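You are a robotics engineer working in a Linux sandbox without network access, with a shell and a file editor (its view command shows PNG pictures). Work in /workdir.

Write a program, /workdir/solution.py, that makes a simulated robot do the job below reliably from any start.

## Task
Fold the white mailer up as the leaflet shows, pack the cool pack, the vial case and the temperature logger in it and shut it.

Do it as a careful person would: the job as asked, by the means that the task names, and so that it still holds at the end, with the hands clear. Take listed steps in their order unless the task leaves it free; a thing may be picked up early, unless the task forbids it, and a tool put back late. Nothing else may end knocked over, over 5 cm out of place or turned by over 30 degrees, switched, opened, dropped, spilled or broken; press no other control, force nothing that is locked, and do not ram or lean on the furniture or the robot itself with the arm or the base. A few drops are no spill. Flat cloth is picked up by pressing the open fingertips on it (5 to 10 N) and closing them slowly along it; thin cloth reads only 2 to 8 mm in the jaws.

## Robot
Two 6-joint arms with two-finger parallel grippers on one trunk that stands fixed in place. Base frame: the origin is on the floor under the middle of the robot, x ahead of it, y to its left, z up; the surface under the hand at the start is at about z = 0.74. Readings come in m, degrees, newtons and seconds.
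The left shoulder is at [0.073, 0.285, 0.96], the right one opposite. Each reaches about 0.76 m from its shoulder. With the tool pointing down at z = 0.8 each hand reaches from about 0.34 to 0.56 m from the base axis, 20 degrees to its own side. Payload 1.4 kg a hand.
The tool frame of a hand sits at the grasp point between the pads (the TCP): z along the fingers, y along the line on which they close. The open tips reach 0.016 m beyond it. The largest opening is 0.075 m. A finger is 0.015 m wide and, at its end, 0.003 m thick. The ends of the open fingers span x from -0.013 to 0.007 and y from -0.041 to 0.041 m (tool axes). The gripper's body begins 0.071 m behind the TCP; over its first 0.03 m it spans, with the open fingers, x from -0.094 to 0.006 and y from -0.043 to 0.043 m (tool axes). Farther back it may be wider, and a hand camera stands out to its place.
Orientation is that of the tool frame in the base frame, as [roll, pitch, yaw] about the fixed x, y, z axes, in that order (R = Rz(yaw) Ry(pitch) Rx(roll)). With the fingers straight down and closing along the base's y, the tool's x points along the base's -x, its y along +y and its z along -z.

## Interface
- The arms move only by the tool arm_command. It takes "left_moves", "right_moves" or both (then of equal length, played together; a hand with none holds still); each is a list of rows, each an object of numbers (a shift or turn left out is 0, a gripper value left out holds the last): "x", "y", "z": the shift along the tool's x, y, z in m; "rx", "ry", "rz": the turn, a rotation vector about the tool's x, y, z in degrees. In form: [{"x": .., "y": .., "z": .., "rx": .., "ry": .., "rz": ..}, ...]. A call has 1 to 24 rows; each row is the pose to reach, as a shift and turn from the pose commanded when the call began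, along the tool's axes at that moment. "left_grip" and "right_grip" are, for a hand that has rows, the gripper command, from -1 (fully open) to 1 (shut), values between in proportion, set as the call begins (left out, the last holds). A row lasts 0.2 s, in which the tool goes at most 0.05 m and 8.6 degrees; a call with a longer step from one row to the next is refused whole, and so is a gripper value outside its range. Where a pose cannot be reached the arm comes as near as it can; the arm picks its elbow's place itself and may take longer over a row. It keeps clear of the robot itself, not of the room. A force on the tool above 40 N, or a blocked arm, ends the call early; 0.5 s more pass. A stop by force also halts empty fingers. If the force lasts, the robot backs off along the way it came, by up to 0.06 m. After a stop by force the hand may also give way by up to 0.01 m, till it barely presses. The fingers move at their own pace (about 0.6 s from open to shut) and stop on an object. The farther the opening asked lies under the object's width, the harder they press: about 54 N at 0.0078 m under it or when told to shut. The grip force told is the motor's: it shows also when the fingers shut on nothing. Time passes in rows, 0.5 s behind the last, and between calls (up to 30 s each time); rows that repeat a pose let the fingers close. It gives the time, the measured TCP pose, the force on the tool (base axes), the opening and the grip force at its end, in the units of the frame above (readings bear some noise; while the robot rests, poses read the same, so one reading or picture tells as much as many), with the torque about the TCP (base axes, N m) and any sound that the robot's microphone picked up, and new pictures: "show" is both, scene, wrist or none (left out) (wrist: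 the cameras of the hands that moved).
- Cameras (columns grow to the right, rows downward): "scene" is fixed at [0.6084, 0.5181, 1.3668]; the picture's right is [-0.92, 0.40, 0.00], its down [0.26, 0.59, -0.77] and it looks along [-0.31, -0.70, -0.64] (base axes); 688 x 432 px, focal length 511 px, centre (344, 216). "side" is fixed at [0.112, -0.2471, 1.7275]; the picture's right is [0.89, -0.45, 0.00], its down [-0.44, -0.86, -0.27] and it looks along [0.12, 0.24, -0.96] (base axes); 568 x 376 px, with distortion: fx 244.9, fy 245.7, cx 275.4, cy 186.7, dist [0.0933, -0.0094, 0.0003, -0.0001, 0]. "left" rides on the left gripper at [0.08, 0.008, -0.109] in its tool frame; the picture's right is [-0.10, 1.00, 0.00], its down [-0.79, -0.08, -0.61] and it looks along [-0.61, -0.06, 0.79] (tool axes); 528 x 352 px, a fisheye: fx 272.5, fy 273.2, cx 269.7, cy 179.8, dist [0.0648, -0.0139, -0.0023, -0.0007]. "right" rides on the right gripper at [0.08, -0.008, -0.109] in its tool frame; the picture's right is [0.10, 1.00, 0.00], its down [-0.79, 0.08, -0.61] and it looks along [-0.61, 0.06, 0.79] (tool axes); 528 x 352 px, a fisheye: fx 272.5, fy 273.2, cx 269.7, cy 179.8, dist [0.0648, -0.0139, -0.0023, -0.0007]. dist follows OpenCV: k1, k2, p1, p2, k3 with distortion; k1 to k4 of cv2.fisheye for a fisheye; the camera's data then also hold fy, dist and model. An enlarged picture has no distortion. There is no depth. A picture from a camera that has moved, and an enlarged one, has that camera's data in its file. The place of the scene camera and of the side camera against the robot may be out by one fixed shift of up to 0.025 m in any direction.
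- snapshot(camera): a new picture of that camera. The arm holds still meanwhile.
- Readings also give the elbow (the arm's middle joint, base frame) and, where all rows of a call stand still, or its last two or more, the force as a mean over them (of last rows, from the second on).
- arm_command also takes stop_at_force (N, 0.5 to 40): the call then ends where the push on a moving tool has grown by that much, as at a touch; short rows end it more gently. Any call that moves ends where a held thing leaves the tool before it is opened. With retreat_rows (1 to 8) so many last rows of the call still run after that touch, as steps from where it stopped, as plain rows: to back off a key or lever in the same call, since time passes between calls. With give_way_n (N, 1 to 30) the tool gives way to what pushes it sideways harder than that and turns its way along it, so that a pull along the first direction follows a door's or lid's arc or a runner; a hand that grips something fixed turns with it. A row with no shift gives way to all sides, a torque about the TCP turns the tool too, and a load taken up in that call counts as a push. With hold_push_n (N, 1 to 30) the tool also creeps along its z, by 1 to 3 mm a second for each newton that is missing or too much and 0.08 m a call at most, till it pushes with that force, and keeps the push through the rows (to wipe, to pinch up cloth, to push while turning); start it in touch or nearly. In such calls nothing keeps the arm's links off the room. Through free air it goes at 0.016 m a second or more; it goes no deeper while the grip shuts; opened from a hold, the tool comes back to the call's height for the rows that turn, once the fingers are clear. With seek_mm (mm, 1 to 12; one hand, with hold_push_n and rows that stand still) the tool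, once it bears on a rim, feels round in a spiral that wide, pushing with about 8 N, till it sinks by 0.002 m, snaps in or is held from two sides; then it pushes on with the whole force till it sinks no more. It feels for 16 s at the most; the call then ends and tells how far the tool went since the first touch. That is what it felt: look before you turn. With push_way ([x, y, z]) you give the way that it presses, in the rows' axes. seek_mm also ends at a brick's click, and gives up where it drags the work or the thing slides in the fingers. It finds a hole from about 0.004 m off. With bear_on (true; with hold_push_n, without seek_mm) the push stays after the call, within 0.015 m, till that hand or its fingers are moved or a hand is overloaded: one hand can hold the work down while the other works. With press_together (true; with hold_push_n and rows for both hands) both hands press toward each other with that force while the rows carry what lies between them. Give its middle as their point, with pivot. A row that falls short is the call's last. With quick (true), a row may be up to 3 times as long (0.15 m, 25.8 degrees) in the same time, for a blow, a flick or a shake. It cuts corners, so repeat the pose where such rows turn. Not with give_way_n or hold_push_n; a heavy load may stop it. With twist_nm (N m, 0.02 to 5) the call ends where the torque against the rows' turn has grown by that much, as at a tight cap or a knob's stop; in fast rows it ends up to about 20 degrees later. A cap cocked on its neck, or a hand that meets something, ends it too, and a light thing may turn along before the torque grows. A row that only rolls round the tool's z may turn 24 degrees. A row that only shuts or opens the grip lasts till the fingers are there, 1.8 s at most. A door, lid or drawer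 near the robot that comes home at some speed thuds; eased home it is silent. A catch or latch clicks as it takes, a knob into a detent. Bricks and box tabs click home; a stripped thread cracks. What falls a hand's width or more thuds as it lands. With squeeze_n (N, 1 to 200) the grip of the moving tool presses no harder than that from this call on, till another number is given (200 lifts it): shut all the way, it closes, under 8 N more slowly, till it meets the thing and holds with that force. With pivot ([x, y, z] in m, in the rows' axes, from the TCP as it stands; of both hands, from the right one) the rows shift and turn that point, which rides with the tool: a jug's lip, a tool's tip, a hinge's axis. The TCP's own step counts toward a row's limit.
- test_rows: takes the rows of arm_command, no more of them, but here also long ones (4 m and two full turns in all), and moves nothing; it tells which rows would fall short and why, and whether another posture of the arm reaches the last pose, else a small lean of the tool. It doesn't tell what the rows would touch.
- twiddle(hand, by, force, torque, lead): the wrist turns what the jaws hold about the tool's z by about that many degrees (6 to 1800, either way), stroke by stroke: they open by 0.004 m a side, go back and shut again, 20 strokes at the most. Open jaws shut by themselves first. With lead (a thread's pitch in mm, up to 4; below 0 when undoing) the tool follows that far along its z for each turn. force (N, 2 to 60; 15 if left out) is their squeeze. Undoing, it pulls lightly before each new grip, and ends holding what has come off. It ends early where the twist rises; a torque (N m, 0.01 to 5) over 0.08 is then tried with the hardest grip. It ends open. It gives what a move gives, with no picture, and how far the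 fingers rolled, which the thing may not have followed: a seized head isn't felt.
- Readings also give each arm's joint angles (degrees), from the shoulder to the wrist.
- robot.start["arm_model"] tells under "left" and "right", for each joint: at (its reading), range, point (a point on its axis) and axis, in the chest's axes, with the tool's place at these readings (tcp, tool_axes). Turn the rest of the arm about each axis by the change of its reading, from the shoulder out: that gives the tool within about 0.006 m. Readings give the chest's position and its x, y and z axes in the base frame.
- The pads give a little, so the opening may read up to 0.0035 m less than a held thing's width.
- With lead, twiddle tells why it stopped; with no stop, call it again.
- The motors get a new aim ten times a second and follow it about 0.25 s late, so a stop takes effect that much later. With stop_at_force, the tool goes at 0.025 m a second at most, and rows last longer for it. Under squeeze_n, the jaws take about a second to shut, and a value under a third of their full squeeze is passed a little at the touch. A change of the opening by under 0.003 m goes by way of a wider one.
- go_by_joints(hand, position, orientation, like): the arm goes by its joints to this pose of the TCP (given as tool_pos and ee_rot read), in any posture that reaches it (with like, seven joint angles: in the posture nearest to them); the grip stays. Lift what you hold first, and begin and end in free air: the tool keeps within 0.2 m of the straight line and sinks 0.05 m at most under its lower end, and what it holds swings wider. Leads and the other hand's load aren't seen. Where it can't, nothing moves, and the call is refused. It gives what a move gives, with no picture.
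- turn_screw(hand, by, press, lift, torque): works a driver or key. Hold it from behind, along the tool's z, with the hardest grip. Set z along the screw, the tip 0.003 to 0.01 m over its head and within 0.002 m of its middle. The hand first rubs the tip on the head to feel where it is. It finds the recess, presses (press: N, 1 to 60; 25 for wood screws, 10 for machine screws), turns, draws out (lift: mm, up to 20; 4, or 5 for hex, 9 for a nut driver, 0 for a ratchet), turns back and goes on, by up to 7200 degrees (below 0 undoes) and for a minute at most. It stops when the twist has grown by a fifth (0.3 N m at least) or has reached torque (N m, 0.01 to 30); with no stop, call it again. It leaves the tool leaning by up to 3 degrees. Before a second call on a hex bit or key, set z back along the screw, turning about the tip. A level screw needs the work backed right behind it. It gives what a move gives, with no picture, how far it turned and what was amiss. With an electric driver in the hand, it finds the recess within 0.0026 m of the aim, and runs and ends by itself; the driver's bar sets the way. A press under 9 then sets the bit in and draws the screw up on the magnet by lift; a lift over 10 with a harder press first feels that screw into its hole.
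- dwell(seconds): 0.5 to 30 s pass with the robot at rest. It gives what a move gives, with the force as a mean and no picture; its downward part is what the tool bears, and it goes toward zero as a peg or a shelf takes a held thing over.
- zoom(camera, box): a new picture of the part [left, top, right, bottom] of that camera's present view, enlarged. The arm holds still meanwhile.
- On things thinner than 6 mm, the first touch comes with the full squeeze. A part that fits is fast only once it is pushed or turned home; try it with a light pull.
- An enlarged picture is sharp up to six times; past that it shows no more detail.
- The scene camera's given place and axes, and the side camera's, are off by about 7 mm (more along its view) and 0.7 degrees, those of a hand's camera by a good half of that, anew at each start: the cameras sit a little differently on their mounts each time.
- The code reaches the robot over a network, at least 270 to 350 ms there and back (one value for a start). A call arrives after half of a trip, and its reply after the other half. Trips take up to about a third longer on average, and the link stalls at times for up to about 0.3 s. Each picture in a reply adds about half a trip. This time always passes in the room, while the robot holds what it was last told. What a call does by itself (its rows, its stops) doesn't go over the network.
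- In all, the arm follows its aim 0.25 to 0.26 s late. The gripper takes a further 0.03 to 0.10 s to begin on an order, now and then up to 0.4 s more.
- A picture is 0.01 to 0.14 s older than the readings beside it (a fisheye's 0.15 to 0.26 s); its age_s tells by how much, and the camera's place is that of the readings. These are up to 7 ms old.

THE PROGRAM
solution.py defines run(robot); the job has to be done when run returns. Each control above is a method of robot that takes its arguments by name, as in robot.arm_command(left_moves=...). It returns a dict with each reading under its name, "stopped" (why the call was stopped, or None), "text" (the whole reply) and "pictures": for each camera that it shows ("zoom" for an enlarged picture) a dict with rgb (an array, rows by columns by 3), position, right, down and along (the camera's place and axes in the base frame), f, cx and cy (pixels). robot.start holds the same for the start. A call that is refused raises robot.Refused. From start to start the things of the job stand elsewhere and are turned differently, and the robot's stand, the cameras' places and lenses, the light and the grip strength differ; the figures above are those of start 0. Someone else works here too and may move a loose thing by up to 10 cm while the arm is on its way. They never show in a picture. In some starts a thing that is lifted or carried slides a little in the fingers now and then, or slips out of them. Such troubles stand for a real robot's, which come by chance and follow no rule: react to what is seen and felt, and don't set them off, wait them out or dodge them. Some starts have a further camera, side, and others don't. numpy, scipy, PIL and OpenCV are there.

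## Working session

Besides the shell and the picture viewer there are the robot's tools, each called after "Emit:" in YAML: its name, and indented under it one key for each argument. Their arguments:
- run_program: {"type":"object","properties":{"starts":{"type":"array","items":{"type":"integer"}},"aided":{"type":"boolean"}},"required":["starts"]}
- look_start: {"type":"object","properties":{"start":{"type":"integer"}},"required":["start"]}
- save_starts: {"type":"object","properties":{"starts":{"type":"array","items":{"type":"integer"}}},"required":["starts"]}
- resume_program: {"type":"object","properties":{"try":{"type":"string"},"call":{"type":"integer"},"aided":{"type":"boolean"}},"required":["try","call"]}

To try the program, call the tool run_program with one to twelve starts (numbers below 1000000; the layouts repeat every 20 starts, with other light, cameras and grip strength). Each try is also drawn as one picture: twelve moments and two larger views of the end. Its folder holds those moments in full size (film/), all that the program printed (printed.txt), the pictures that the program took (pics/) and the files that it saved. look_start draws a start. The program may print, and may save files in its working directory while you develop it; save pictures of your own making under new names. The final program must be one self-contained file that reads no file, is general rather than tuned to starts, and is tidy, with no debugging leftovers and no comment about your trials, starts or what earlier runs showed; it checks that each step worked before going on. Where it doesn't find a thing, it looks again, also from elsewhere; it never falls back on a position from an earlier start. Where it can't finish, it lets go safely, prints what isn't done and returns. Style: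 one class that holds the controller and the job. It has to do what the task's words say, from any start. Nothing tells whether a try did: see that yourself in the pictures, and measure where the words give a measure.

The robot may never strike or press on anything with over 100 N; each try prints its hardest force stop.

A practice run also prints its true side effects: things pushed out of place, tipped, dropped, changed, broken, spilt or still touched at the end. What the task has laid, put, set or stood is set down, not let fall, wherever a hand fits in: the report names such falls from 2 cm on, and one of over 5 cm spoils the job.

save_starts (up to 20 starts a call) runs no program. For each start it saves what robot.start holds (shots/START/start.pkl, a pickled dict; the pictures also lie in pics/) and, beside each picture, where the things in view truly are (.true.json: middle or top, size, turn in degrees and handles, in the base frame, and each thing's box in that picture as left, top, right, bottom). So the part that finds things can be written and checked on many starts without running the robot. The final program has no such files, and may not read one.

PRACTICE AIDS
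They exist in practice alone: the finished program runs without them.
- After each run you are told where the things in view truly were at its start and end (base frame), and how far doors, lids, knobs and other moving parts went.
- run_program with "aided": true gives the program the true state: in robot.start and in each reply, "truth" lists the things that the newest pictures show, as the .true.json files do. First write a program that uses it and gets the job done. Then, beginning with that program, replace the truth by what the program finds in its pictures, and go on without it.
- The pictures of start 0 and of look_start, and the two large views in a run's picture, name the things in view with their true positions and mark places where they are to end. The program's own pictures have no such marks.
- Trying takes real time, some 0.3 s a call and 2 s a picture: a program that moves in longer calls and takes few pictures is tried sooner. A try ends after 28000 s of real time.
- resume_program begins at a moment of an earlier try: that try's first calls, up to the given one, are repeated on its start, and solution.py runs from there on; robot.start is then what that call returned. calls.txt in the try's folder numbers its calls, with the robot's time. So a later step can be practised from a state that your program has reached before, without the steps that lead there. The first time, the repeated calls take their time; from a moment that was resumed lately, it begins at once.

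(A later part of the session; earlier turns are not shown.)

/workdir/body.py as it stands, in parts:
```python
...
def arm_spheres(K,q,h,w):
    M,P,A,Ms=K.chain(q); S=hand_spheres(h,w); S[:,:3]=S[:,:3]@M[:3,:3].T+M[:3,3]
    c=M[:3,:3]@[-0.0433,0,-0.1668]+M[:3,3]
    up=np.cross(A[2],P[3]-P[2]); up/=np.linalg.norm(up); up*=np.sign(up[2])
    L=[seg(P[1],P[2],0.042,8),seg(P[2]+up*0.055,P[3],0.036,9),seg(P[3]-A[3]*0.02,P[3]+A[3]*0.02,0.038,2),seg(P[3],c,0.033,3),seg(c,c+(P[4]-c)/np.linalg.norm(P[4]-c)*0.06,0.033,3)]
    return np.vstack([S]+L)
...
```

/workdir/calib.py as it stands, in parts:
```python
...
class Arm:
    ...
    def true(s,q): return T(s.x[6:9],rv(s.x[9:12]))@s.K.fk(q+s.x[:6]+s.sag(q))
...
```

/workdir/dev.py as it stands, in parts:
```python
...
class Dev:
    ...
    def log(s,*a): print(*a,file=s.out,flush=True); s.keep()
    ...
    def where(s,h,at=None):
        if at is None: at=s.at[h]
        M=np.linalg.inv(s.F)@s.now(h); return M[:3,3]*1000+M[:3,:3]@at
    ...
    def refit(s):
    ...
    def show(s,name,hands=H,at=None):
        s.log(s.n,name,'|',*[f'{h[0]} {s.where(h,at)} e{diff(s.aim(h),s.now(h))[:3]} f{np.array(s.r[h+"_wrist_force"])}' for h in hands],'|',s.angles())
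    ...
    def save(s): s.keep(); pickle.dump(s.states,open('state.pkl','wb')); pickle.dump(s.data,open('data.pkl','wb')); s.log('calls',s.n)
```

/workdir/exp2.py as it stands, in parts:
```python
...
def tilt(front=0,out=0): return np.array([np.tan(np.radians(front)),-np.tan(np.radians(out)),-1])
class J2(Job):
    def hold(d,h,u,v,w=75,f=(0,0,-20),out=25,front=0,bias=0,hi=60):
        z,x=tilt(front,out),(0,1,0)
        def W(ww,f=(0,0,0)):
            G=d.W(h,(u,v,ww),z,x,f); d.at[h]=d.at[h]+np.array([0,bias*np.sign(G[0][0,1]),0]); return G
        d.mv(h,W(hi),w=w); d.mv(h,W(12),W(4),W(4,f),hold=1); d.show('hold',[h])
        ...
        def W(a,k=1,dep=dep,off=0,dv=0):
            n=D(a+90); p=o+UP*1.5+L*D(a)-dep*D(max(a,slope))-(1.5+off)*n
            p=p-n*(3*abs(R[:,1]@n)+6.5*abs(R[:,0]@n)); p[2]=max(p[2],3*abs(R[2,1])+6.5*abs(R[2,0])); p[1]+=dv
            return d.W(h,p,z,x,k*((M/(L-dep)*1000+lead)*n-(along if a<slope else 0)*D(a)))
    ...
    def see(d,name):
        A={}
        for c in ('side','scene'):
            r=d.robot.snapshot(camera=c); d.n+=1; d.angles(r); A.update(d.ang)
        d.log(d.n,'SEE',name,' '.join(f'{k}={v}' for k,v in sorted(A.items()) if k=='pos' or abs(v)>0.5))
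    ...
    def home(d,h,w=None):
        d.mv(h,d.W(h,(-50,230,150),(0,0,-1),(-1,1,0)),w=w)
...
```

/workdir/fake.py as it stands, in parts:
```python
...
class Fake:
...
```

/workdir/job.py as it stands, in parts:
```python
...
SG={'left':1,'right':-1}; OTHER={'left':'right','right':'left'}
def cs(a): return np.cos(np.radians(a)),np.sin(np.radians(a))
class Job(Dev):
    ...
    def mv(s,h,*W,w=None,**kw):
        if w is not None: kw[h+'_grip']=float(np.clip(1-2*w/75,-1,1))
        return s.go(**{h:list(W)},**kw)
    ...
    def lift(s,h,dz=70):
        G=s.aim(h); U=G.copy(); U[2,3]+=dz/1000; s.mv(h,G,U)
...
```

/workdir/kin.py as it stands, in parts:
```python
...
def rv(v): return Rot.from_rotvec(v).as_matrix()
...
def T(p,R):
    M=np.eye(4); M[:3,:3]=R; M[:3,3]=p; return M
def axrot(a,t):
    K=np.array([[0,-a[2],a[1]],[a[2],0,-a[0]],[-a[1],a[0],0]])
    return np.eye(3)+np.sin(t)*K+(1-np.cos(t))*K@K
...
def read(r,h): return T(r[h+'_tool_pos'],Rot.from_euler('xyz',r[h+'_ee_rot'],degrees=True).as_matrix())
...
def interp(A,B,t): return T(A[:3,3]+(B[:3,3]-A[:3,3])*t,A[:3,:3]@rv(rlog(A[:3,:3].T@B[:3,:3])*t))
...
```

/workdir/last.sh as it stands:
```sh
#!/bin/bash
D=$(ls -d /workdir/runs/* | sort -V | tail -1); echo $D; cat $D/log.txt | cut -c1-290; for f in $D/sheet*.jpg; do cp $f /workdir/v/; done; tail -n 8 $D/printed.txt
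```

Emit:
resume_program:
  try: "runs/031_start9"
  call: 104
  aided: true

```text
start 9: the program ran to its end; ended at 327 s after 72 calls; force stops 0; side effects: none; picture: runs/032_start9/film.png
truly, at the start (base frame, m): white mailer middle [0.355, 0.002, 0.741], turned -94.0 degrees; cool pack middle [0.512, 0.362, 0.748], turned 169.0 degrees; white mailer inside top [0.359, 0.002, 0.743], turned -94.0 degrees; vial case middle [0.294, -0.297, 0.749], turned 171.0 degrees; temperature logger middle [0.497, -0.34, 0.748], turned 153.0 degrees; white mailer left front ear middle [0.284, 0.12, 0.741], turned to -0.0 degrees (shut 90.0, open 0.0); white mailer left outer wall middle [0.364, 0.125, 0.741], turned to -0.0 degrees (shut 90.0, open 0.0); white mailer left wall top middle [0.367, 0.157, 0.741], turned to -0.0 degrees (shut 90.0, open 0.0); white mailer left inner wall middle [0.369, 0.189, 0.741], turned to -0.0 degrees (shut 90.0, open 0.0); white mailer front wall middle [0.275, 0.008, 0.741], turned to 0.0 degrees (shut 90.0, open 0.0); white mailer right wall top middle [0.344, -0.153, 0.741], turned to -0.0 degrees (shut 90.0, open 0.0); white mailer right inner wall middle [0.342, -0.185, 0.741], turned to -0.0 degrees (shut 90.0, open 0.0); white mailer right outer wall middle [0.346, -0.121, 0.741], turned to -0.0 degrees (shut 90.0, open 0.0); white mailer right front ear middle [0.268, -0.104, 0.741], turned to -0.0 degrees (shut 90.0, open 0.0); white mailer left back ear middle [0.443, 0.108, 0.741], turned to 0.0 degrees (shut 90.0, open 0.0); white mailer right back ear middle [0.427, -0.116, 0.741], turned to 0.0 degrees (shut 90.0, open 0.0)
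truly, at the end (base frame, m): white mailer middle [0.4, 0.0, 0.741], turned -91.0 degrees; cool pack middle [0.512, 0.362, 0.748], turned 169.0 degrees; white mailer inside top [0.404, 0.0, 0.743], turned -91.0 degrees; vial case middle [0.294, -0.297, 0.749], turned 171.0 degrees; temperature logger middle [0.497, -0.34, 0.748], turned 153.0 degrees; white mailer right inner wall middle [0.396, -0.186, 0.75], turned to 15.0 degrees (shut 90.0, open 0.0); white mailer left inner wall middle [0.403, 0.187, 0.75], turned to 15.3 degrees (shut 90.0, open 0.0); white mailer right wall top middle [0.397, -0.156, 0.742], turned to 1.2 degrees (shut 90.0, open 0.0); white mailer left wall top middle [0.403, 0.156, 0.742], turned to 0.8 degrees (shut 90.0, open 0.0); white mailer right lid wing middle [0.48, -0.104, 0.847], turned to 12.8 degrees (shut 90.0, open 0.0); white mailer left front ear middle [0.369, 0.095, 0.772], turned to 79.3 degrees (shut 90.0, open 0.0); white mailer right front ear middle [0.366, -0.089, 0.772], turned to 88.7 degrees (shut 90.0, open 0.0); white mailer left lid wing middle [0.49, 0.102, 0.844], turned to -7.2 degrees (shut 90.0, open 0.0); white mailer right outer wall middle [0.398, -0.123, 0.742], turned to 0.1 degrees (shut 90.0, open 0.0); white mailer left outer wall middle [0.402, 0.123, 0.742], turned to 0.5 degrees (shut 90.0, open 0.0); white mailer right back ear middle [0.437, -0.095, 0.775], turned to 78.2 degrees (shut 90.0, open 0.0)
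truly, parts that move: white mailer left front ear turns from 90 (shut) to 0 (open) degrees: -0 at the start, -32.8 to 148.3 on the way, 79.3 at the end; white mailer left outer wall turns from 90 (shut) to 0 (open) degrees: -0 at the start, -0.1 to 4.6 on the way, 0.5 at the end; white mailer left wall top turns from 90 (shut) to 0 (open) degrees: -0 at the start, -0 to 1.8 on the way, 0.8 at the end; white mailer left inner wall turns from 90 (shut) to 0 (open) degrees: -0 at the start, -0 to 15.3 on the way, 15.3 at the end; white mailer front wall turns from 90 (shut) to 0 (open) degrees: 0 at the start, 0 to 95.4 on the way, 84.2 at the end; white mailer right wall top turns from 90 (shut) to 0 (open) degrees: -0 at the start, -0 to 1.3 on the way, 1.2 at the end; white mailer right inner wall turns from 90 (shut) to 0 (open) degrees: -0 at the start, -0 to 15 on the way, 15 at the end; white mailer right outer wall turns from 90 (shut) to 0 (open) degrees: -0 at the start, -0.8 to 0.1 on the way, 0.1 at the end
```

```bash
cd /workdir; ./last.sh | sed 's/Li=15.3//; s/Ri=15.0//' | cut -c1-200
```

```text
/workdir/runs/032_start9
  NOTE ['the left forearm leant on something, up to 8 N: ']
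107 hold | l [ 4.3 40.   7. ] e[ 8.9 -0.7  3. ] f[ 0.6  0.5 19.3] | B=76.7 F=85.9 Lbe=-12.0 Lfe=-32.7  Lo=0.7 Lt=0.9 Lw=-5.0 Rbe=-12.0  pos=[-1, -1, 1, 0, 0]
109 Rbe to 11 F 1.5 -> a 12.1 r 34.3 side 3.3 [3.9 0.7 0.1] Rbe 21.1 [-1, 0, 1, 0, 0]
110 Rbe to 37 F 1.4 -> a 35.6 r 31.0 side 5.5 [ 0.1 -0.9  2.5] Rbe 39.4 [-1, 0, 1, 0, 0]
111 Rbe to 61 F 1.5 -> a 66.4 r 26.1 side 6.9 [ 0.9 -2.   1.4] Rbe 63.1 [-1, 0, 1, 0, 0]
112 Rbe to 91 F 1.1 -> a 104.0 r 25.4 side 5.1 [ 1.3 -1.3  1.1] Rbe 93.9 [-1, 0, 1, 0, 0]
113 Rbe to 129 F 0.4 -> a 123.8 r 34.8 side -1.4 [-1.1 -1.3  1.1] Rbe 119.5 [-1, 0, 1, 0, 0]
114 Rbe to 149 F 0.7 -> a 145.2 r 32.3 side -0.3 [-3.1 -1.7  0.4] Rbe 137.1 [-1, 0, 1, 0, 0]
115 Rbe to 156 F 0.9 -> a 154.4 r 32.4 side 0.4 [-1.2 -1.9  0.2] Rbe 143.8 [-1, 0, 1, 0, 0]
116 PIC Rbe B=70.4 F=85.9 Lbe=-12.0 Lfe=-32.7 Lo=0.6 Lt=0.9 Rbe=143.9 Rfe=-32.7 Rt=1.3 Rw=12.9 pos=[-1, 0, 1, 0, 0]
120 Rfe to -10 F 1.5 -> a 6.5 r 30.3 side -3.8 [-2.1  0.4 -0.3] Rfe 4.9 [-1, 0, 1, 0, 0]
121 Rfe to 32 F 0.7 -> a 31.7 r 33.6 side -0.5 [-2.   0.6 -0.2] Rfe 26.9 [-1, 0, 1, 0, 0]
122 Rfe to 57 F 0.7 -> a 30.6 r 33.4 side 4.1 [-4.8 -1.1  0. ] Rfe 28.3 [-1, 0, 1, 0, 0]
123 Rfe to 56 F 2.0 -> a 30.8 r 33.6 side 4.0 [-4.2 -1.   0.2] Rfe 28.3 [-1, 0, 1, 0, 0]
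124 Rfe to 56 F 3.2 -> a 31.5 r 33.1 side 4.0 [-3.8 -3.5 -0.6] Rfe 29.4 [-1, 0, 1, 1, 0]
125 Rfe to 56 F 4.4 -> a 47.5 r 34.1 side 2.2 [-8.1 -5.5  0.8] Rfe 37.8 [1, 1, 1, 2, 0]
126 Rfe to 73 F 4.9 -> a 48.3 r 32.4 side 1.6 [-7.7 -7.6  4.2] Rfe 38.1 [2, 1, 2, 2, 0]
127 Rfe to 73 F 6.0 -> a 52.6 r 33.5 side 1.7 [-4.4 -7.   2.3] Rfe 38.5 [3, 2, 2, 3, 0]
128 Rfe to 78 F 6.0 -> a 53.4 r 33.2 side 2.1 [-5.2 -7.8  3. ] Rfe 38.8 [3, 3, 2, 3, 0]
129 Rfe to 78 F 6.0 -> a 53.8 r 33.2 side 1.7 [-4.9 -7.2  2.3] Rfe 39.1 [4, 3, 2, 3, 0]
130 Rfe to 79 F 6.0 -> a 53.9 r 33.2 side 1.8 [-4.1 -8.6  1.6] Rfe 39.4 [4, 3, 2, 4, 0]
131 Rfe to 79 F 6.0 -> a 54.7 r 33.3 side 1.7 [-4.2 -8.8  3.3] Rfe 39.7 [4, 3, 2, 4, 0]
132 Rfe to 80 F 6.0 -> a 54.9 r 33.3 side 1.7 [-4.  -7.6  2.5] Rfe 40.0 [4, 3, 2, 4, 0]
133 Rfe to 80 F 6.0 -> a 56.5 r 33.1 side 1.5 [-3.9 -8.3  2.9] Rfe 40.6 [4, 3, 2, 4, 0]
134 Rfe to 81 F 6.0 -> a 57.9 r 33.3 side 1.4 [-5.  -9.1  3.5] Rfe 40.9 [4, 4, 2, 4, 0]
135 Rfe to 83 F 6.0 -> a 56.1 r 33.1 side 2.1 [-4.5 -9.5  2.7] Rfe 41.2 [4, 4, 2, 4, 0]
136 Rfe to 81 F 6.0 -> a 56.8 r 32.6 side 2.0 [-4.4 -9.2  1.7] Rfe 42.0 [4, 4, 2, 4, 0]
137 Rfe to 82 F 6.0 -> a 100.5 r 31.9 side -5.7 [-3.9 -3.9  0.1] Rfe 90.1 [4, 4, 1, 4, 0]
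138 Rfe to 126 F 4.3 -> a 153.0 r 32.3 side -5.3 [ 0.  -1.7  0.9] Rfe 143.1 [4, 4, 1, 4, 0]
139 Rfe to 156 F 2.6 -> a 175.0 r 33.3 side -1.1 [2.  0.2 0.6] Rfe 165.7 [4, 4, 1, 4, 0]
140 PIC Rfe B=71.2 F=78.4 Lbe=-12.0 Lfe=-32.7 Lo=0.6 Lt=0.9 Rbe=78.3 Rfe=165.7 Rt=1.2 lid=-1.4 pos=[4, 4, 1, 4, 0]
143 done | l [ 5.1 44.2  6.3] e[9.9 3.3 2.4] f[ 2.9 -0.2 18.4] r [ -51.  -228.1  150.5] e[-0.8  1.9  0.5] f[-2.6 -0.9 -0.3] | B=71.2 F=78.5 Lbe=-11.9 Lfe=-32.5  Lo=0.6 Lt=0.8 Lw=-5.1 Rbe=78.2 Rfe=88.7
148 hold | r [ -5.  -39.9   6.2] e[0.1 0.1 2.2] f[ 2.7  1.  19.3] | B=71.2 F=78.5 Lfe=-32.5  Rbe=78.2 Rfe=88.7  Rt=1.2 Rw=12.8 lid=-1.4 pos=[0, 0, 1, 0, 0]
150 Lbe to 11 F 1.5 -> a 14.6 r 37.0 side 0.6 [ 2.8 -0.2 -0.3] Lbe 21.9 [0, -1, 1, 0, 0]
151 Lbe to 40 F 1.3 -> a 38.2 r 33.1 side 4.0 [2.3 0.4 1.7] Lbe 41.9 [0, -1, 1, 0, 0]
152 Lbe to 63 F 1.4 -> a 67.8 r 28.3 side 6.0 [0.8 2.6 1. ] Lbe 63.8 [0, -1, 1, 0, 0]
153 Lbe to 93 F 1.0 -> a 100.7 r 27.6 side 5.7 [-0.6  2.3 -0.2] Lbe 92.5 [0, -1, 1, 0, 0]
154 Lbe to 126 F 0.5 -> a 122.6 r 34.6 side 0.4 [-0.8  1.4 -0.5] Lbe 117.0 [0, -1, 1, 0, 0]
155 Lbe to 148 F 0.7 -> a 145.9 r 33.0 side 0.8 [-0.5  0.9  0.6] Lbe 136.5 [0, -1, 1, 0, 0]
156 Lbe to 156 F 0.8 -> a 155.6 r 32.5 side 0.8 [-2.3  2.8  1.7] Lbe 143.5 [0, -1, 1, 0, 0]
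157 PIC Lbe B=71.6 F=78.5 Lbe=143.5 Lfe=-32.5 Lt=0.8 Lw=-7.2 Rbe=78.2 Rfe=88.7 Rt=1.2 pos=[0, -1, 1, 0, 0]
161 Lfe to -10 F 1.5 -> a 3.2 r 32.5 side -4.3 [-1.5 -0.6 -0.6] Lfe 3.4 [0, -1, 1, 0, 0]
162 Lfe to 28 F 0.9 -> a 28.5 r 33.1 side -1.4 [-2.2  1.1  0.7] Lfe 27.7 [0, -1, 1, 0, 0]
163 Lfe to 53 F 0.9 -> a 49.3 r 30.4 side -1.1 [-3.2  0.5  1.3] Lfe 50.2 [0, -1, 1, 0, 0]
164 Lfe to 74 F 1.1 -> a 73.8 r 26.9 side 0.0 [-2.9  1.4  0.2] Lfe 71.1 [0, -1, 1, 0, 0]
165 Lfe to 99 F 1.1 -> a 98.9 r 28.2 side 0.2 [-3.4  2.6 -0.4] Lfe 94.4 [0, -1, 1, 0, 0]
166 Lfe to 124 F 1.1 -> a 129.2 r 27.0 side 0.7 [-1.3  1.9  1.5] Lfe 121.3 [0, -1, 1, 0, 0]
167 Lfe to 154 F 0.8 -> a 157.8 r 30.7 side 2.5 [1.3 0.6 1.3] Lfe 148.2 [0, -1, 1, 0, 0]
168 PIC Lfe B=72.2 F=85.6 Lbe=77.6 Lfe=148.3  Lt=0.8 Rbe=78.2 Rfe=88.7 Rt=1.2 pos=[0, -1, 1, 0, 0]
171 done | l [-51.3 228.3 150.1] e[-1.4 -1.6  0.1] f[-3.1  0.6 -1.1] r [ -4.4 -41.2   5.8] e[ 0.6 -1.2  1.9] f[ 0.8 -0.2 18.1] | B=72.2 F=84.2 Lbe=77.6 Lfe=79.3 Rbe=78.2 Rfe=88.7  Rt=1.2 Rw=12.8 lid=-
174 PIC off Lfe=79.3  Lt=0.8 Lw=-7.2 Rbe=78.2 Rfe=88.7  Rt=1.2 Rw=12.8 pos=[0, 0, 1, 0, 0]
176 SEE end Lfe=79.3  Lt=0.8 Lw=-7.2 Rbe=78.2 Rfe=88.7  Rt=1.2 Rw=12.8 pos=[0, 0, 1, 0, 0]
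calls 176
```

View /workdir/v/sheet0.jpg

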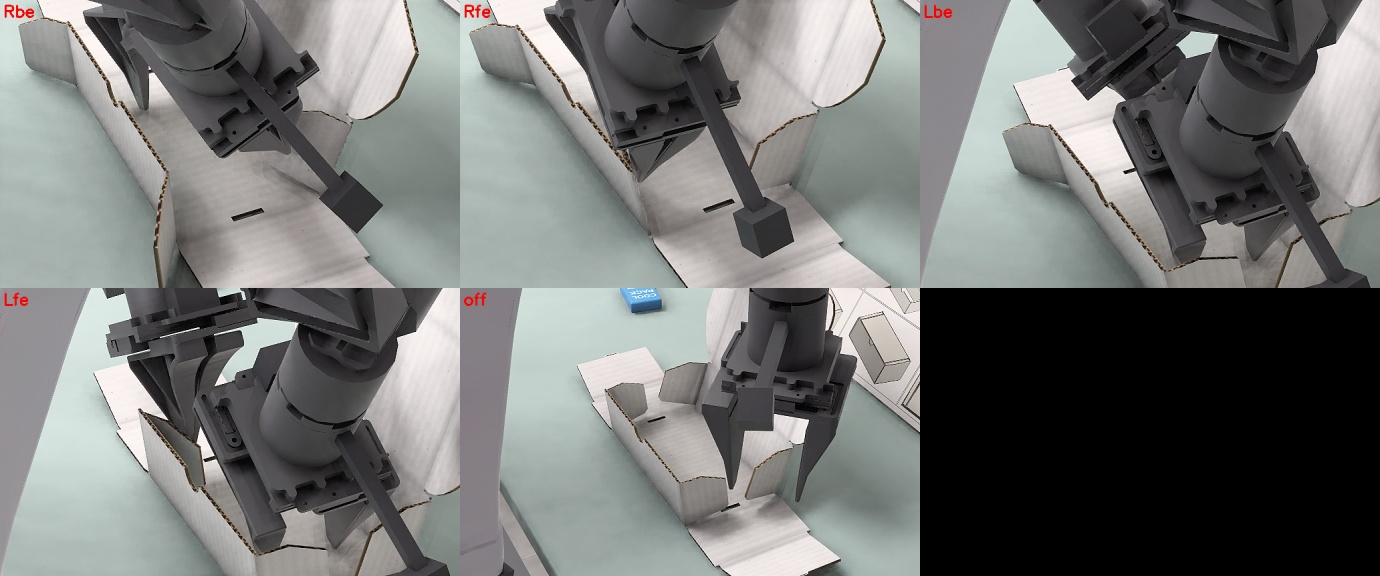

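```bash
cd /workdir
cat > mail.py <<'E'
import numpy as np
from kin import axrot,T
def sym(h): h=np.array(h,float); return np.vstack([h,(h*[1,-1])[::-1]])
def _panels():
    notch=[(-110+10.5*np.cos(a),10.5*np.sin(a)) for a in np.radians([15,45,70,90])]
    ear=np.array([(108.5,90),(107,113),(93,138),(59,138),(55,134.5),(55,90)])
    tuck=[(210,78),(241,78)]+[(241+22*np.sin(a),56+22*np.cos(a)) for a in np.radians([22.5,45,67.5,90])]
    P={'base':(None,None,None,sym([(-51.5,93.4),(51.5,93.4)])),
       'F':('base',(-51.5,0),(-1,0),sym(notch+[(-110,91),(-51.5,91)])),
       'B':('base',(51.5,0),(1,0),sym([(51.5,91),(110.4,91)])),
       'lid':('B',(110.4,0),(1,0),sym([(110.4,82.3),(210,82.3)])),
       'tuck':('lid',(210,0),(1,0),sym(tuck))}
    for S,s in (('L',1),('R',-1)):
        m=lambda p: np.array(p,float)*[1,s]
        P[S+'fe']=('F',(0,90*s),(0,s),m(ear*[-1,1])); P[S+'be']=('B',(0,90*s),(0,s),m(ear))
        P[S+'w']=('lid',(0,82.3*s),(0,s),m([(113.5,82.3),(114.5,90),(119,100),(127,110),(138,120),(155.5,132.5),(186.5,132.5),(204,82.3)]))
        P[S+'o']=('base',(0,93.4*s),(0,s),m([(-52.7,93.4),(-52.7,152.4),(52.7,152.4),(52.7,93.4)]))
        P[S+'t']=(S+'o',(0,152.4*s),(0,s),m([(-48.3,152.4),(-48.3,159),(48.3,159),(48.3,152.4)]))
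        P[S+'i']=(S+'t',(0,159*s),(0,s),m([(-48,159),(-45.7,216.5),(-10,216.5),(-8,219.5),(8,219.5),(10,216.5),(45.7,216.5),(48,159)]))
    return P
PAN=_panels()
def frames(ang):
    M={'base':np.eye(4)}
    for k,(par,o,e,_) in PAN.items():
        if par is None: continue
        R=axrot(np.cross([*e,0],[0,0,1]),np.radians(ang.get(k,0))); o=np.array([*o,1.5])
        M[k]=M[par]@T(o-R@o,R)
    return M
def polydist(X,poly):
    a=poly[None]; d=np.roll(poly,-1,0)[None]-a; p=X[:,None]-a
    t=np.clip((p*d).sum(2)/(d*d).sum(2),0,1); D=np.linalg.norm(p-t[...,None]*d,axis=2).min(1)
    y0=a[...,1]>X[:,None,1]; y1=(a+d)[...,1]>X[:,None,1]
    ins=((y0!=y1)&(p[...,0]<d[...,0]*p[...,1]/(d[...,1]+1e-12))).sum(1)%2==1
    return np.where(ins,0,D)
def clearance(S,ang):
    """S: spheres (mm, mailer frame) -> {panel:(gap,index)}"""
    out={}
    for k,M in frames(ang).items():
        X=(S[:,:3]-M[:3,3])@M[:3,:3]; d=np.hypot(polydist(X[:,:2],PAN[k][3]),X[:,2]-1.5)-1.5-S[:,3]
        out[k]=(d.min(),d.argmin())
    return out
E
cat > look.py <<'E'
# draws planned hand poses with the mailer (three orthographic views)
import numpy as np, cv2, body, mail
from kin import *
def dense_hand(w):
    P=[]
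    for d in np.arange(0,84,3.):
        th=np.interp(d,[0,28,68],[3,7,24]); x0=np.interp(d,[0,50,60,70],[-8,-53,-70,-95])
        for x in np.linspace(x0,5,int((5-x0)/3)+2):
            for s in (-1,1): P+=[[x,s*(w/2+th),16-d,0],[x,s*w/2,16-d,0]]
    return np.array(P)
def spheres(d,h,q=None,w=None):
    q=d.qn[h] if q is None else q; a=d.arm[h]; w=d.w[h] if w is None else w
    S=body.arm_spheres(a.K,q+a.x[:6]+a.sag(q),h,w); S=S[S[:,3]>0]
    B=np.linalg.inv(d.F)@T(a.x[6:9],rv(a.x[9:12])); S[:,:3]=S[:,:3]@B[:3,:3].T+B[:3,3]; S*=1000
    M=np.linalg.inv(d.F)@a.true(q); Fp=dense_hand(w); Fp[:,:3]=Fp[:,:3]@M[:3,:3].T+M[:3,3]*1000
    return np.vstack([Fp,S]),M
def near(d,h,ang,q=None,w=None,lim=8):
    S,M=spheres(d,h,q,w); out=[]
    for k,(g,i) in mail.clearance(S,ang).items():
        if g<lim: out.append((k,round(g),tuple(np.round((S[i,:3]-M[:3,3]*1000)@M[:3,:3]).astype(int).tolist())))
    low=(S[:,2]-S[:,3]); i=low.argmin()
    if low[i]<lim and S[i,3]>0: out.append(('table',round(low[i])))
    return out
def draw(d,ang,hands=('left','right'),name=''):
    ims=[]
    for A,c in (([[1,0,0],[0,0,-1]],(230,300)),([[0,-1,0],[0,0,-1]],(230,300)),([[0,-1,0],[-1,0,0]],(230,165))):
        im=np.full((330,460,3),255,np.uint8); A=np.array(A)*1.0; pr=lambda X:np.round(X@A.T+c).astype(np.int32)
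        for h,col in zip(('left','right'),((200,120,0),(0,140,0))):
            if h not in hands: continue
            S,_=spheres(d,h)
            for p,r in zip(pr(S[:,:3]),S[:,3]): cv2.circle(im,tuple(map(int,p)),int(r),col,1)
        for k,M in mail.frames(ang).items():
            P=mail.PAN[k][3]; cv2.polylines(im,[pr(np.c_[P,np.full(len(P),1.5)]@M[:3,:3].T+M[:3,3])],True,(0,0,255),1)
        cv2.putText(im,name,(5,20),0,0.6,(0,0,0),1); ims.append(im)
    return np.hstack(ims)
E
cat > q2.py <<'E'
import os; os.makedirs('/tmp/fk',exist_ok=True)
from fake import *; from exp2 import *; import look
os.chdir('/tmp/fk')
r=Fake(); d=J2(r,state=('031_start9',104)); r.q=dict(d.q)
ang=dict(F=86,B=86,Lfe=-30,Rfe=-30,Lbe=-12,Rbe=-12,Li=15,Ri=15,Rw=11)
d.hold('left',-5,40,w=50,out=30,hi=110,f=(0,0,-18)); print(look.near(d,'left',ang,lim=20)); a=look.draw(d,ang,['left'])
d.hold('left',18,40,w=0,out=30,front=18,hi=110,f=(0,0,-18)); print(look.near(d,'left',ang,lim=20)); b=look.draw(d,ang,['left'])
cv2.imwrite('/workdir/v/plan.png',np.vstack([a,b]))
E
python3 q2.py
```

```text
[('base', -1, (5, -28, 16)), ('F', 0, (5, -49, -53)), ('B', 10, (5, 49, -53)), ('lid', 7, (-74, 52, -166)), ('tuck', -16, (-74, 52, -166)), ('Lfe', 9, (5, -49, -56)), ('Lbe', 14, (5, 49, -56)), ('Lw', 10, (5, 49, -56))]
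[('base', -1, (2, -3, 16)), ('F', 7, (-6, -34, -80)), ('Lfe', 10, (-6, -34, -80))]
```

View /workdir/v/plan.png

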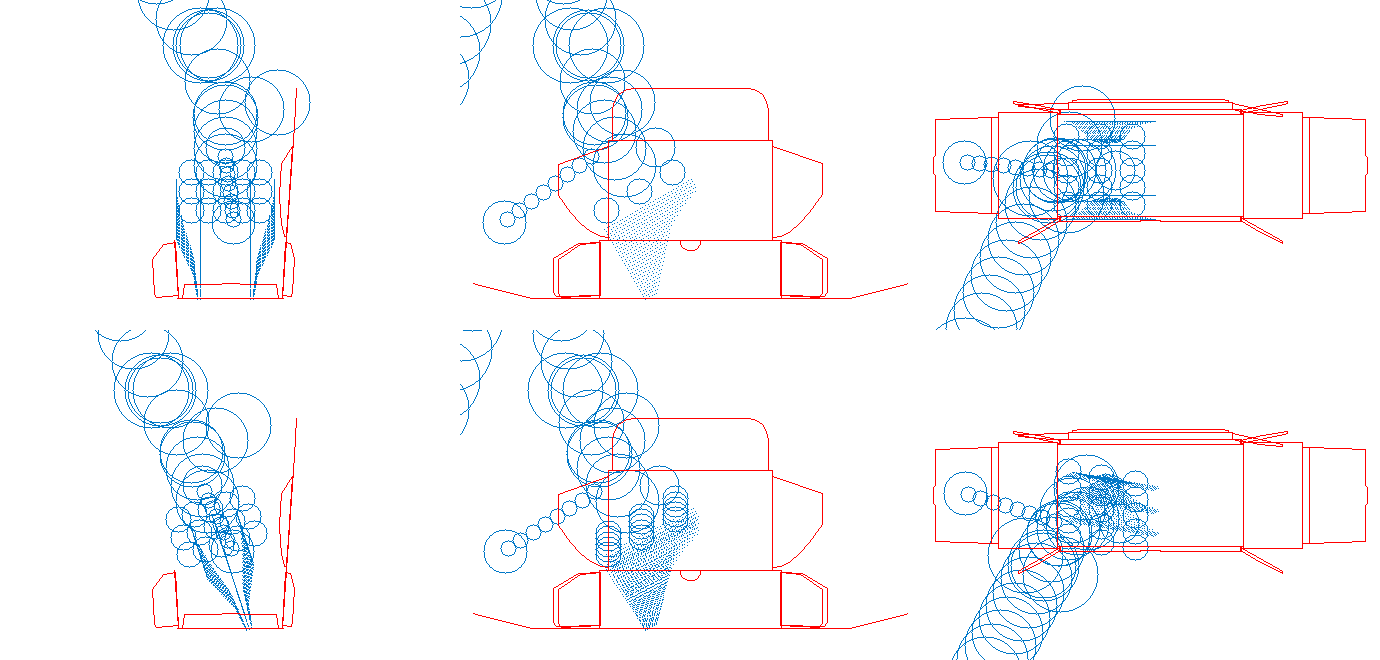

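```bash
cd /workdir
cat >> exp2.py <<'E'
def SW(d,h,v,w,t,p,wd,f=(0,0),u=-4):
    """inner finger's pad edge at (v,w); t outward tilt, p pitch to the front"""
    z=np.array([cs(p)[1],-cs(t)[1]*cs(p)[0],-cs(t)[0]*cs(p)[0]]); k=6*cs(p)[1]
    return d.W(h,(u,v+k*cs(t)[1],w+k*cs(t)[0]),z,(-1,0,0),(0,f[0],f[1]),finger=(0,-1,0),w=wd)
def inner(phi,r):
    c,n=cs(phi); p=np.array([93.4,60.5])+6.6*np.array(cs(45+phi/2))+r*np.array([c,n]); N=np.array([-n,c])
    return p-1.5*N,N
def boxhold(d,g,v=35,f=18):
    d.mv(g,d.W(g,(-30,150,150),tilt(18,30),(0,1,0)),w=0); d.hold(g,18,v,w=0,out=30,front=18,hi=100,f=(0,0,-f))
E
cat > solution.py <<'E'
import sys; sys.path.insert(0,'/workdir')
from exp2 import *
import look
I=np.interp
def side(d,h):
    g=OTHER[h]; S=h[0].upper(); A=dict(F=86,B=86,Lfe=88,Rfe=88,Lbe=88,Rbe=88)
    def sh(n):
        d.show(n,[h]); d.log('     w',round(d.r[h+'_gripper_width']*1000,1),look.near(d,h,A),[f'{k}:{v}' for k,v in d.r.items() if 'sound' in k or 'hear' in k])
    pic=lambda n: d.pic(n,(0,90*SG[h],40),100)
    boxhold(d,g)
    d.mv(h,SW(d,h,250,80,58,12,0),SW(d,h,235,6,58,12,0),w=0); d.mv(h,SW(d,h,208,3,58,12,0),step=0.012); sh('under')
    P=lambda a,R,t,p,f=1: SW(d,h,93.4+R*cs(a)[0],1.5+R*cs(a)[1],t,p,0,(-f*cs(a)[1],f*cs(a)[0]))
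    d.mv(h,P(12,108,58,12),P(30,104,58,15),P(50,102,55,20),P(70,101,50,25),P(88,101,45,28),step=0.02); sh('88'); pic('88')
    for phi,r,t,wd,f in ((125,42,42,30,2),(150,42,40,62,2.5),(175,42,38,64,2.5),(195,41,32,55,2.5),(215,40,24,44,2.5),(235,40,15,33,2),(252,40,7,22,1),(266,40,0,12,0)):
        p,N=inner(phi,r); p=p-N*3*max(0,cs(phi+t-90)[0])
        d.mv(h,SW(d,h,*p,t,28,wd,f*N-[3*(phi>190),0]),w=wd,step=0.012,hold=1,squeeze_n=25); sh(str(phi))
        if phi in (150,175,215,252): pic(str(phi))
    d.mv(h,SW(d,h,85.3,20,0,28,9.6,(-3,0)),w=0,hold=5); sh('pinch'); pic('pinch')
    d.mv(h,SW(d,h,85.3,20,0,28,9.6,(0,0)),w=25,hold=2,squeeze_n=200); sh('open'); d.lift(h,70); d.home(h); d.lift(g,100); d.home(g); pic('end')
def run(robot):
    d=J2(robot,state=('032_start9',176))
    side(d,'right'); d.refit(); d.see('end')
    d.save()
E
python3 fake.py; grep -A1 -E '^[0-9]+ (under|88|1[0-9][0-9]|2[0-9][0-9]|pinch) ' /tmp/fk/log.txt | grep ' w ' | cut -c1-200
```

```text
calls 205
     w 75.2 [('Ri', -1, (-5, -3, 16))] []
     w 75.2 [] []
     w 75.2 [] []
     w 75.2 [] []
     w 75.2 [('Rfe', 5, (5, -32, 16))] []
     w 75.2 [('Rfe', 2, (5, -27, 16)), ('Rbe', 6, (-8, -27, 16))] []
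     w 75.2 [('Rfe', 1, (5, -22, 16)), ('Rbe', 4, (-8, -22, 16))] []
     w 75.2 [('Rfe', 2, (5, -16, 16)), ('Rbe', 4, (-8, -16, 16))] []
     w 75.2 [('Rfe', 2, (5, -11, 16)), ('Rbe', 4, (-8, -11, 16))] []
     w 75.2 [('Rfe', 1, (-7, -6, 1)), ('Rbe', 1, (-19, -6, 4))] []
     w 75.2 [('Rfe', -1, (5, 0, -26)), ('Rbe', 0, (-21, 0, 1))] []
```

Emit:
resume_program:
  try: "runs/032_start9"
  call: 176
  aided: true

```text
start 9: the program ran to its end; ended at 376 s after 29 calls; force stops 1, the hardest at 40 N; side effects: sm box right front ear is still touched; sm box right inner is still touched; picture: runs/033_start9/film.png
truly, at the start (base frame, m): white mailer middle [0.355, 0.002, 0.741], turned -94.0 degrees; cool pack middle [0.512, 0.362, 0.748], turned 169.0 degrees; white mailer inside top [0.359, 0.002, 0.743], turned -94.0 degrees; vial case middle [0.294, -0.297, 0.749], turned 171.0 degrees; temperature logger middle [0.497, -0.34, 0.748], turned 153.0 degrees; white mailer left front ear middle [0.284, 0.12, 0.741], turned to -0.0 degrees (shut 90.0, open 0.0); white mailer left outer wall middle [0.364, 0.125, 0.741], turned to -0.0 degrees (shut 90.0, open 0.0); white mailer left wall top middle [0.367, 0.157, 0.741], turned to -0.0 degrees (shut 90.0, open 0.0); white mailer left inner wall middle [0.369, 0.189, 0.741], turned to -0.0 degrees (shut 90.0, open 0.0); white mailer front wall middle [0.275, 0.008, 0.741], turned to 0.0 degrees (shut 90.0, open 0.0); white mailer right wall top middle [0.344, -0.153, 0.741], turned to -0.0 degrees (shut 90.0, open 0.0); white mailer right inner wall middle [0.342, -0.185, 0.741], turned to -0.0 degrees (shut 90.0, open 0.0); white mailer right outer wall middle [0.346, -0.121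, 0.741], turned to -0.0 degrees (shut 90.0, open 0.0); white mailer right front ear middle [0.268, -0.104, 0.741], turned to -0.0 degrees (shut 90.0, open 0.0); white mailer left back ear middle [0.443, 0.108, 0.741], turned to 0.0 degrees (shut 90.0, open 0.0); white mailer right back ear middle [0.427, -0.116, 0.741], turned to 0.0 degrees (shut 90.0, open 0.0)
truly, at the end (base frame, m): white mailer middle [0.374, -0.076, 0.791], turned -68.0 degrees; cool pack middle [0.512, 0.362, 0.748], turned 169.0 degrees; white mailer inside top [0.377, -0.074, 0.792], turned -68.0 degrees; vial case middle [0.294, -0.297, 0.749], turned 171.0 degrees; temperature logger middle [0.497, -0.34, 0.748], turned 153.0 degrees; white mailer right wall top middle [0.409, -0.148, 0.887], turned to -1.1 degrees (shut 90.0, open 0.0); white mailer right front ear middle [0.368, -0.156, 0.859], turned to 83.5 degrees (shut 90.0, open 0.0); white mailer right outer wall middle [0.408, -0.152, 0.855], turned to 74.4 degrees (shut 90.0, open 0.0); white mailer right inner wall middle [0.409, -0.139, 0.918], turned to 13.2 degrees (shut 90.0, open 0.0); white mailer right lid wing middle [0.479, -0.098, 0.92], turned to 12.7 degrees (shut 90.0, open 0.0); white mailer front wall middle [0.316, -0.086, 0.822], turned to 72.4 degrees (shut 90.0, open 0.0); white mailer back wall middle [0.429, -0.044, 0.812], turned to 72.7 degrees (shut 90.0, open 0.0); white mailer left lid wing middle [0.413, 0.082, 0.842], turned to -7.2 degrees (shut 90.0, open 0.0); white mailer lid middle [0.447, -0.008, 0.88], turned to 0.1 degrees (shut 90.0, open 0.0); white mailer tuck flap middle [0.464, 0.027, 0.945], turned to 0.1 degrees (shut 90.0, open 0.0); white mailer left front ear middle [0.302, 0.005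, 0.791], turned to 78.1 degrees (shut 90.0, open 0.0)
truly, parts that move: white mailer left front ear turns from 90 (shut) to 0 (open) degrees: -0 at the start, -32.8 to 148.3 on the way, 78.1 at the end; white mailer left outer wall turns from 90 (shut) to 0 (open) degrees: -0 at the start, -0 to 27.2 on the way, 27.2 at the end; white mailer left wall top turns from 90 (shut) to 0 (open) degrees: -0 at the start, -0 to 1 on the way, 0.4 at the end; white mailer left inner wall turns from 90 (shut) to 0 (open) degrees: -0 at the start, -0 to 15.3 on the way, 15.1 at the end; white mailer front wall turns from 90 (shut) to 0 (open) degrees: 0 at the start, 0 to 95.4 on the way, 72.4 at the end; white mailer right wall top turns from 90 (shut) to 0 (open) degrees: -0 at the start, -2.7 to 10 on the way, -1.1 at the end; white mailer right inner wall turns from 90 (shut) to 0 (open) degrees: -0 at the start, -0 to 47.5 on the way, 13.2 at the end; white mailer right outer wall turns from 90 (shut) to 0 (open) degrees: -0 at the start, -0.8 to 90.1 on the way, 74.4 at the end
```

```bash
cd /workdir; ./last.sh | sed -E 's/ L[a-z]+=[-0-9.]+//g' | cut -c1-200
```

```text
/workdir/runs/033_start9
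179 hold | l [19.5 36.5  7.3] e[1.5 1.3 3.3] f[-0.6  0.1 18.8] | B=72.2 F=84.2 Rbe=78.2 Rfe=88.7 lid=-1.5 pos=[0, 0, 1, 0, 0]
181 under | r [  -3.8 -209.4    3.5] e[ 0.3 -0.4 -0.1] f[ 2.2 -1.7 -1.2] | B=72.2 F=84.2 Ri=15.0 Rt=1.2 lid=-1.5 pos=[0, 0, 1, 0, 0]
     w 0.0 [('Ri', -1, (-5, -3, 16))] []
182 88 | r [  -3.3 -100.5  104.5] e[ 0.7 -1.7  0.1] f[ 1.2 -1.2 -0.4] | B=72.2 F=84.2 Rbe=83.2 Rfe=88.7 Ri=28.2 Ro=73.7 Rt=8.8 Rw=12.8 pos=[0, 0, 1, 0, 0]
     w 0.0 [] []
183 PIC 88 B=72.2 F=84.2 Rbe=83.2 Rfe=88.7 Ri=28.1 Ro=73.8 Rt=8.7 Rw=12.8 pos=[0, 0, 1, 0, 0]
184 125 | r [ -4.9 -68.3 109.3] e[-0.6  2.6  4.3] f[-1.1  0.1  2.1] | B=72.2 F=84.2 Rbe=89.0 Rfe=89.3 Ri=28.7 Ro=88.9 Rt=8.5 Rw=12.8 pos=[0, 0, 1, 0, 0]
     w 30.2 [] []
185 150 | r [-10.  -59.5  83.5] e[-6.1 -3.2 -6.3] f[ 2.5 -0.8 -0.1] | B=72.2 F=84.1 Rbe=83.3 Rfe=88.8 Ri=16.1 Ro=74.0 Rw=12.8 pos=[0, 0, 1, 0, 0]
     w 62.0 [] []
186 PIC 150 B=72.2 F=84.1 Rbe=83.0 Rfe=88.7 Ri=16.1 Ro=73.3 Rw=12.8 pos=[0, 0, 1, 0, 0]
187 175 | r [-15.1 -56.7  63.5] e[-11.6  -7.7  -7.8] f[-2.5 -1.5  3.9] | B=72.2 F=84.1 Rbe=78.3 Rfe=88.7 Ri=28.0 Ro=60.0 Rt=6.5 pos=[0, 0, 1, 0, 0]
     w 64.3 [('Rfe', 5, (5, -32, 16))] []
188 PIC 175 B=72.2 F=84.1 Rbe=78.3 Rfe=88.7 Ri=28.0 Ro=60.0 Rt=6.5 pos=[0, 0, 1, 0, 0]
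189 195 | r [-16.2 -57.8  49.3] e[-12.3  -7.9  -7.1] f[-3.3 -3.5  5.5] | B=72.2 F=84.1 Rbe=78.3 Rfe=88.7 Ri=37.5 Ro=60.2 Rt=10.0 pos=[0, 0, 1, 0, 0]
     w 55.9 [('Rfe', 2, (5, -27, 16)), ('Rbe', 6, (-8, -27, 16))] []
190 215 | r [-17.7 -61.8  36.4] e[-13.2  -6.4  -6.8] f[-3.6 -3.4  3.4] | B=72.1 F=84.1 Rbe=79.5 Rfe=88.7 Ri=44.3 Ro=65.0 Rt=10.0 pos=[0, 0, 1, 0, 0]
     w 45.6 [('Rfe', 1, (5, -22, 16)), ('Rbe', 4, (-8, -22, 16))] []
191 PIC 215 B=72.1 F=84.1 Rbe=79.5 Rfe=88.7 Ri=44.3 Ro=65.0 Rt=10.0 pos=[0, 0, 1, 0, 0]
192 235 | r [-17.6 -65.5  32.2] e[-12.4  -1.8  -0.6] f[-0.7 -2.8  6.5] | B=72.1 F=84.1 Rbe=82.5 Rfe=88.7 Ri=47.5 Ro=72.0 Rt=4.8 pos=[0, 0, 1, 0, 0]
     w 43.4 [('Rfe', 2, (5, -16, 16)), ('Rbe', 4, (-8, -16, 16))] []
193 252 | r [-16.3 -68.5  30. ] e[-11.    4.6   3.3] f[-2.3 -2.6  8. ] | B=72.1 F=84.1 Rbe=85.4 Rfe=88.7 Ri=44.9 Ro=79.3 Rt=3.8 pos=[0, 1, 1, 0, 0]
     w 42.0 [('Rfe', 2, (5, -11, 16)), ('Rbe', 4, (-8, -11, 16))] []
194 PIC 252 B=72.1 F=84.1 Rbe=85.4 Rfe=88.7 Ri=44.8 Ro=79.4 Rt=3.8 pos=[0, 1, 1, 0, 0]
195 266 | r [-14.4 -71.6  30.5] e[-9.1 10.2  6.9] f[-2.2 -2.8  7.4] | B=72.1 F=84.1 Rbe=88.8 Rfe=89.2 Ri=38.7 Ro=88.2 Rt=3.5 pos=[0, 1, 1, 0, 0]
     w 39.7 [('Rfe', 1, (-7, -6, 1)), ('Rbe', 1, (-19, -6, 4))] []
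196 pinch | r [-13.8 -73.   30.6] e[-8.6 11.6  7.9] f[-1.5 -1.9  6.4] | B=72.1 F=84.1 Rbe=88.8 Rfe=89.2 Ri=38.5 Ro=88.3 Rt=3.5 pos=[0, 1, 1, 0, 0]
     w 39.4 [('Rfe', -1, (5, 0, -26)), ('Rbe', 0, (-21, 0, 1))] []
197 PIC pinch B=72.1 F=84.1 Rbe=88.8 Rfe=89.2 Ri=38.5 Ro=88.3 Rt=3.5 pos=[0, 1, 1, 0, 0]
198 open | r [-12.8 -75.5  33.7] e[-7.6  9.  11.1] f[-4.7 -0.9 10.6] | B=72.1 F=84.1 Rbe=89.6 Rfe=89.6 Ri=29.9 Ro=90.1 Rt=4.9 pos=[0, 1, 1, 0, 0]
     w 36.4 [] []
  NOTE ['stopped in row 8 (left hand): the force on the tool passed its limit at 40 N (the readings are from after the stop); the commanded pose is now the measured one']
  STOP stopped in row 8 (left hand): the force on the tool passed its limit at 40 N (the readings are from after the stop); the commanded pose is now the measured one
203 PIC end B=71.5 F=72.9 Rbe=83.2 Rfe=83.6 Ri=13.2 Ro=74.4 Rt=-1.1 Rw=12.7 pos=[-22, -77, 51, 23, 22]
205 SEE end B=72.4 F=72.5 Rbe=83.4 Rfe=83.5 Ri=13.1 Ro=74.4 Rt=-1.1 Rw=12.7 pos=[-3, -1, 51, 1, 22]
calls 205
```

View /workdir/v/sheet0.jpg

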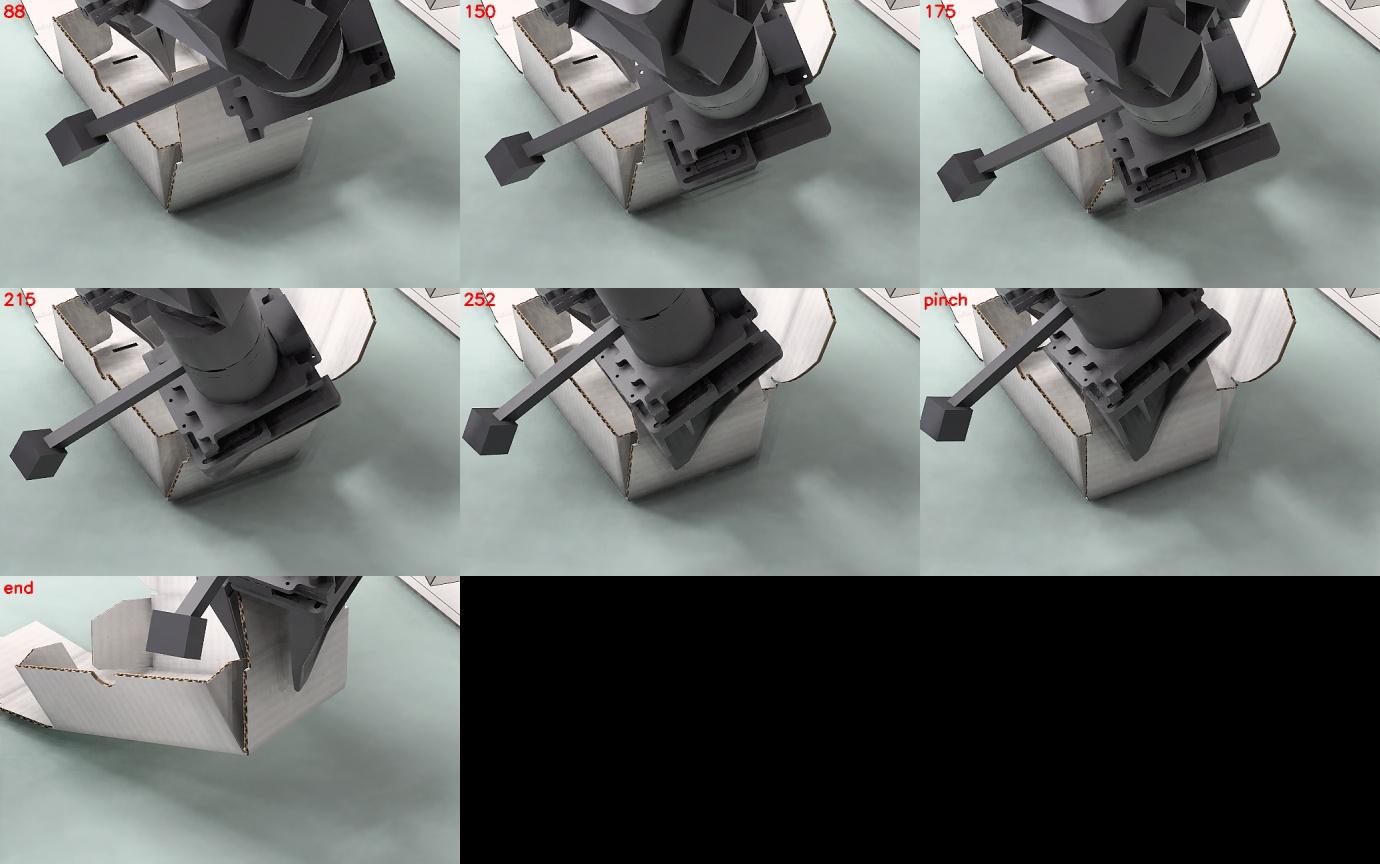

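```bash
cd /workdir
python3 - <<'E'
s=open('solution.py').read()
a=s.index("    P=lambda a,R,t,p,f=1"); b=s.index("        p,N=inner(phi,r)")
s=s[:a]+'''    P=lambda a,R,t,p,wd=0,f=1: SW(d,h,93.4+R*cs(a)[0],1.5+R*cs(a)[1],t,p,wd,(-f*cs(a)[1],f*cs(a)[0]))
    d.mv(h,P(12,108,58,12),P(30,102,52,18),P(40,100,46,22),step=0.02); sh('40')
    d.mv(h,P(55,98,44,25,64),w=64,hold=2); sh('55')
    d.mv(h,P(70,98,42,28,64),P(90,98,42,28,64),step=0.02); sh('90')
    for phi,r,t,wd,f in ((130,36,42,64,2),(155,38,40,64,2.5),(175,39,38,61,2.5),(195,40,32,54,2.5),(215,40,24,44,2.5),(235,40,15,33,2),(252,40,7,22,1),(266,40,0,12,0)):
'''+s[b:]
s=s.replace("if phi in (150,175,215,252): pic(str(phi))","if phi in (175,215): pic(str(phi))").replace("w=25,hold=2,squeeze_n=200)","w=max(25,d.r[h+'_gripper_width']*1000+15),hold=2,squeeze_n=200)")
s=s.replace("look.near(d,h,A),","")
open('solution.py','w').write(s)
E
python3 fake.py
```

```text
calls 204
```

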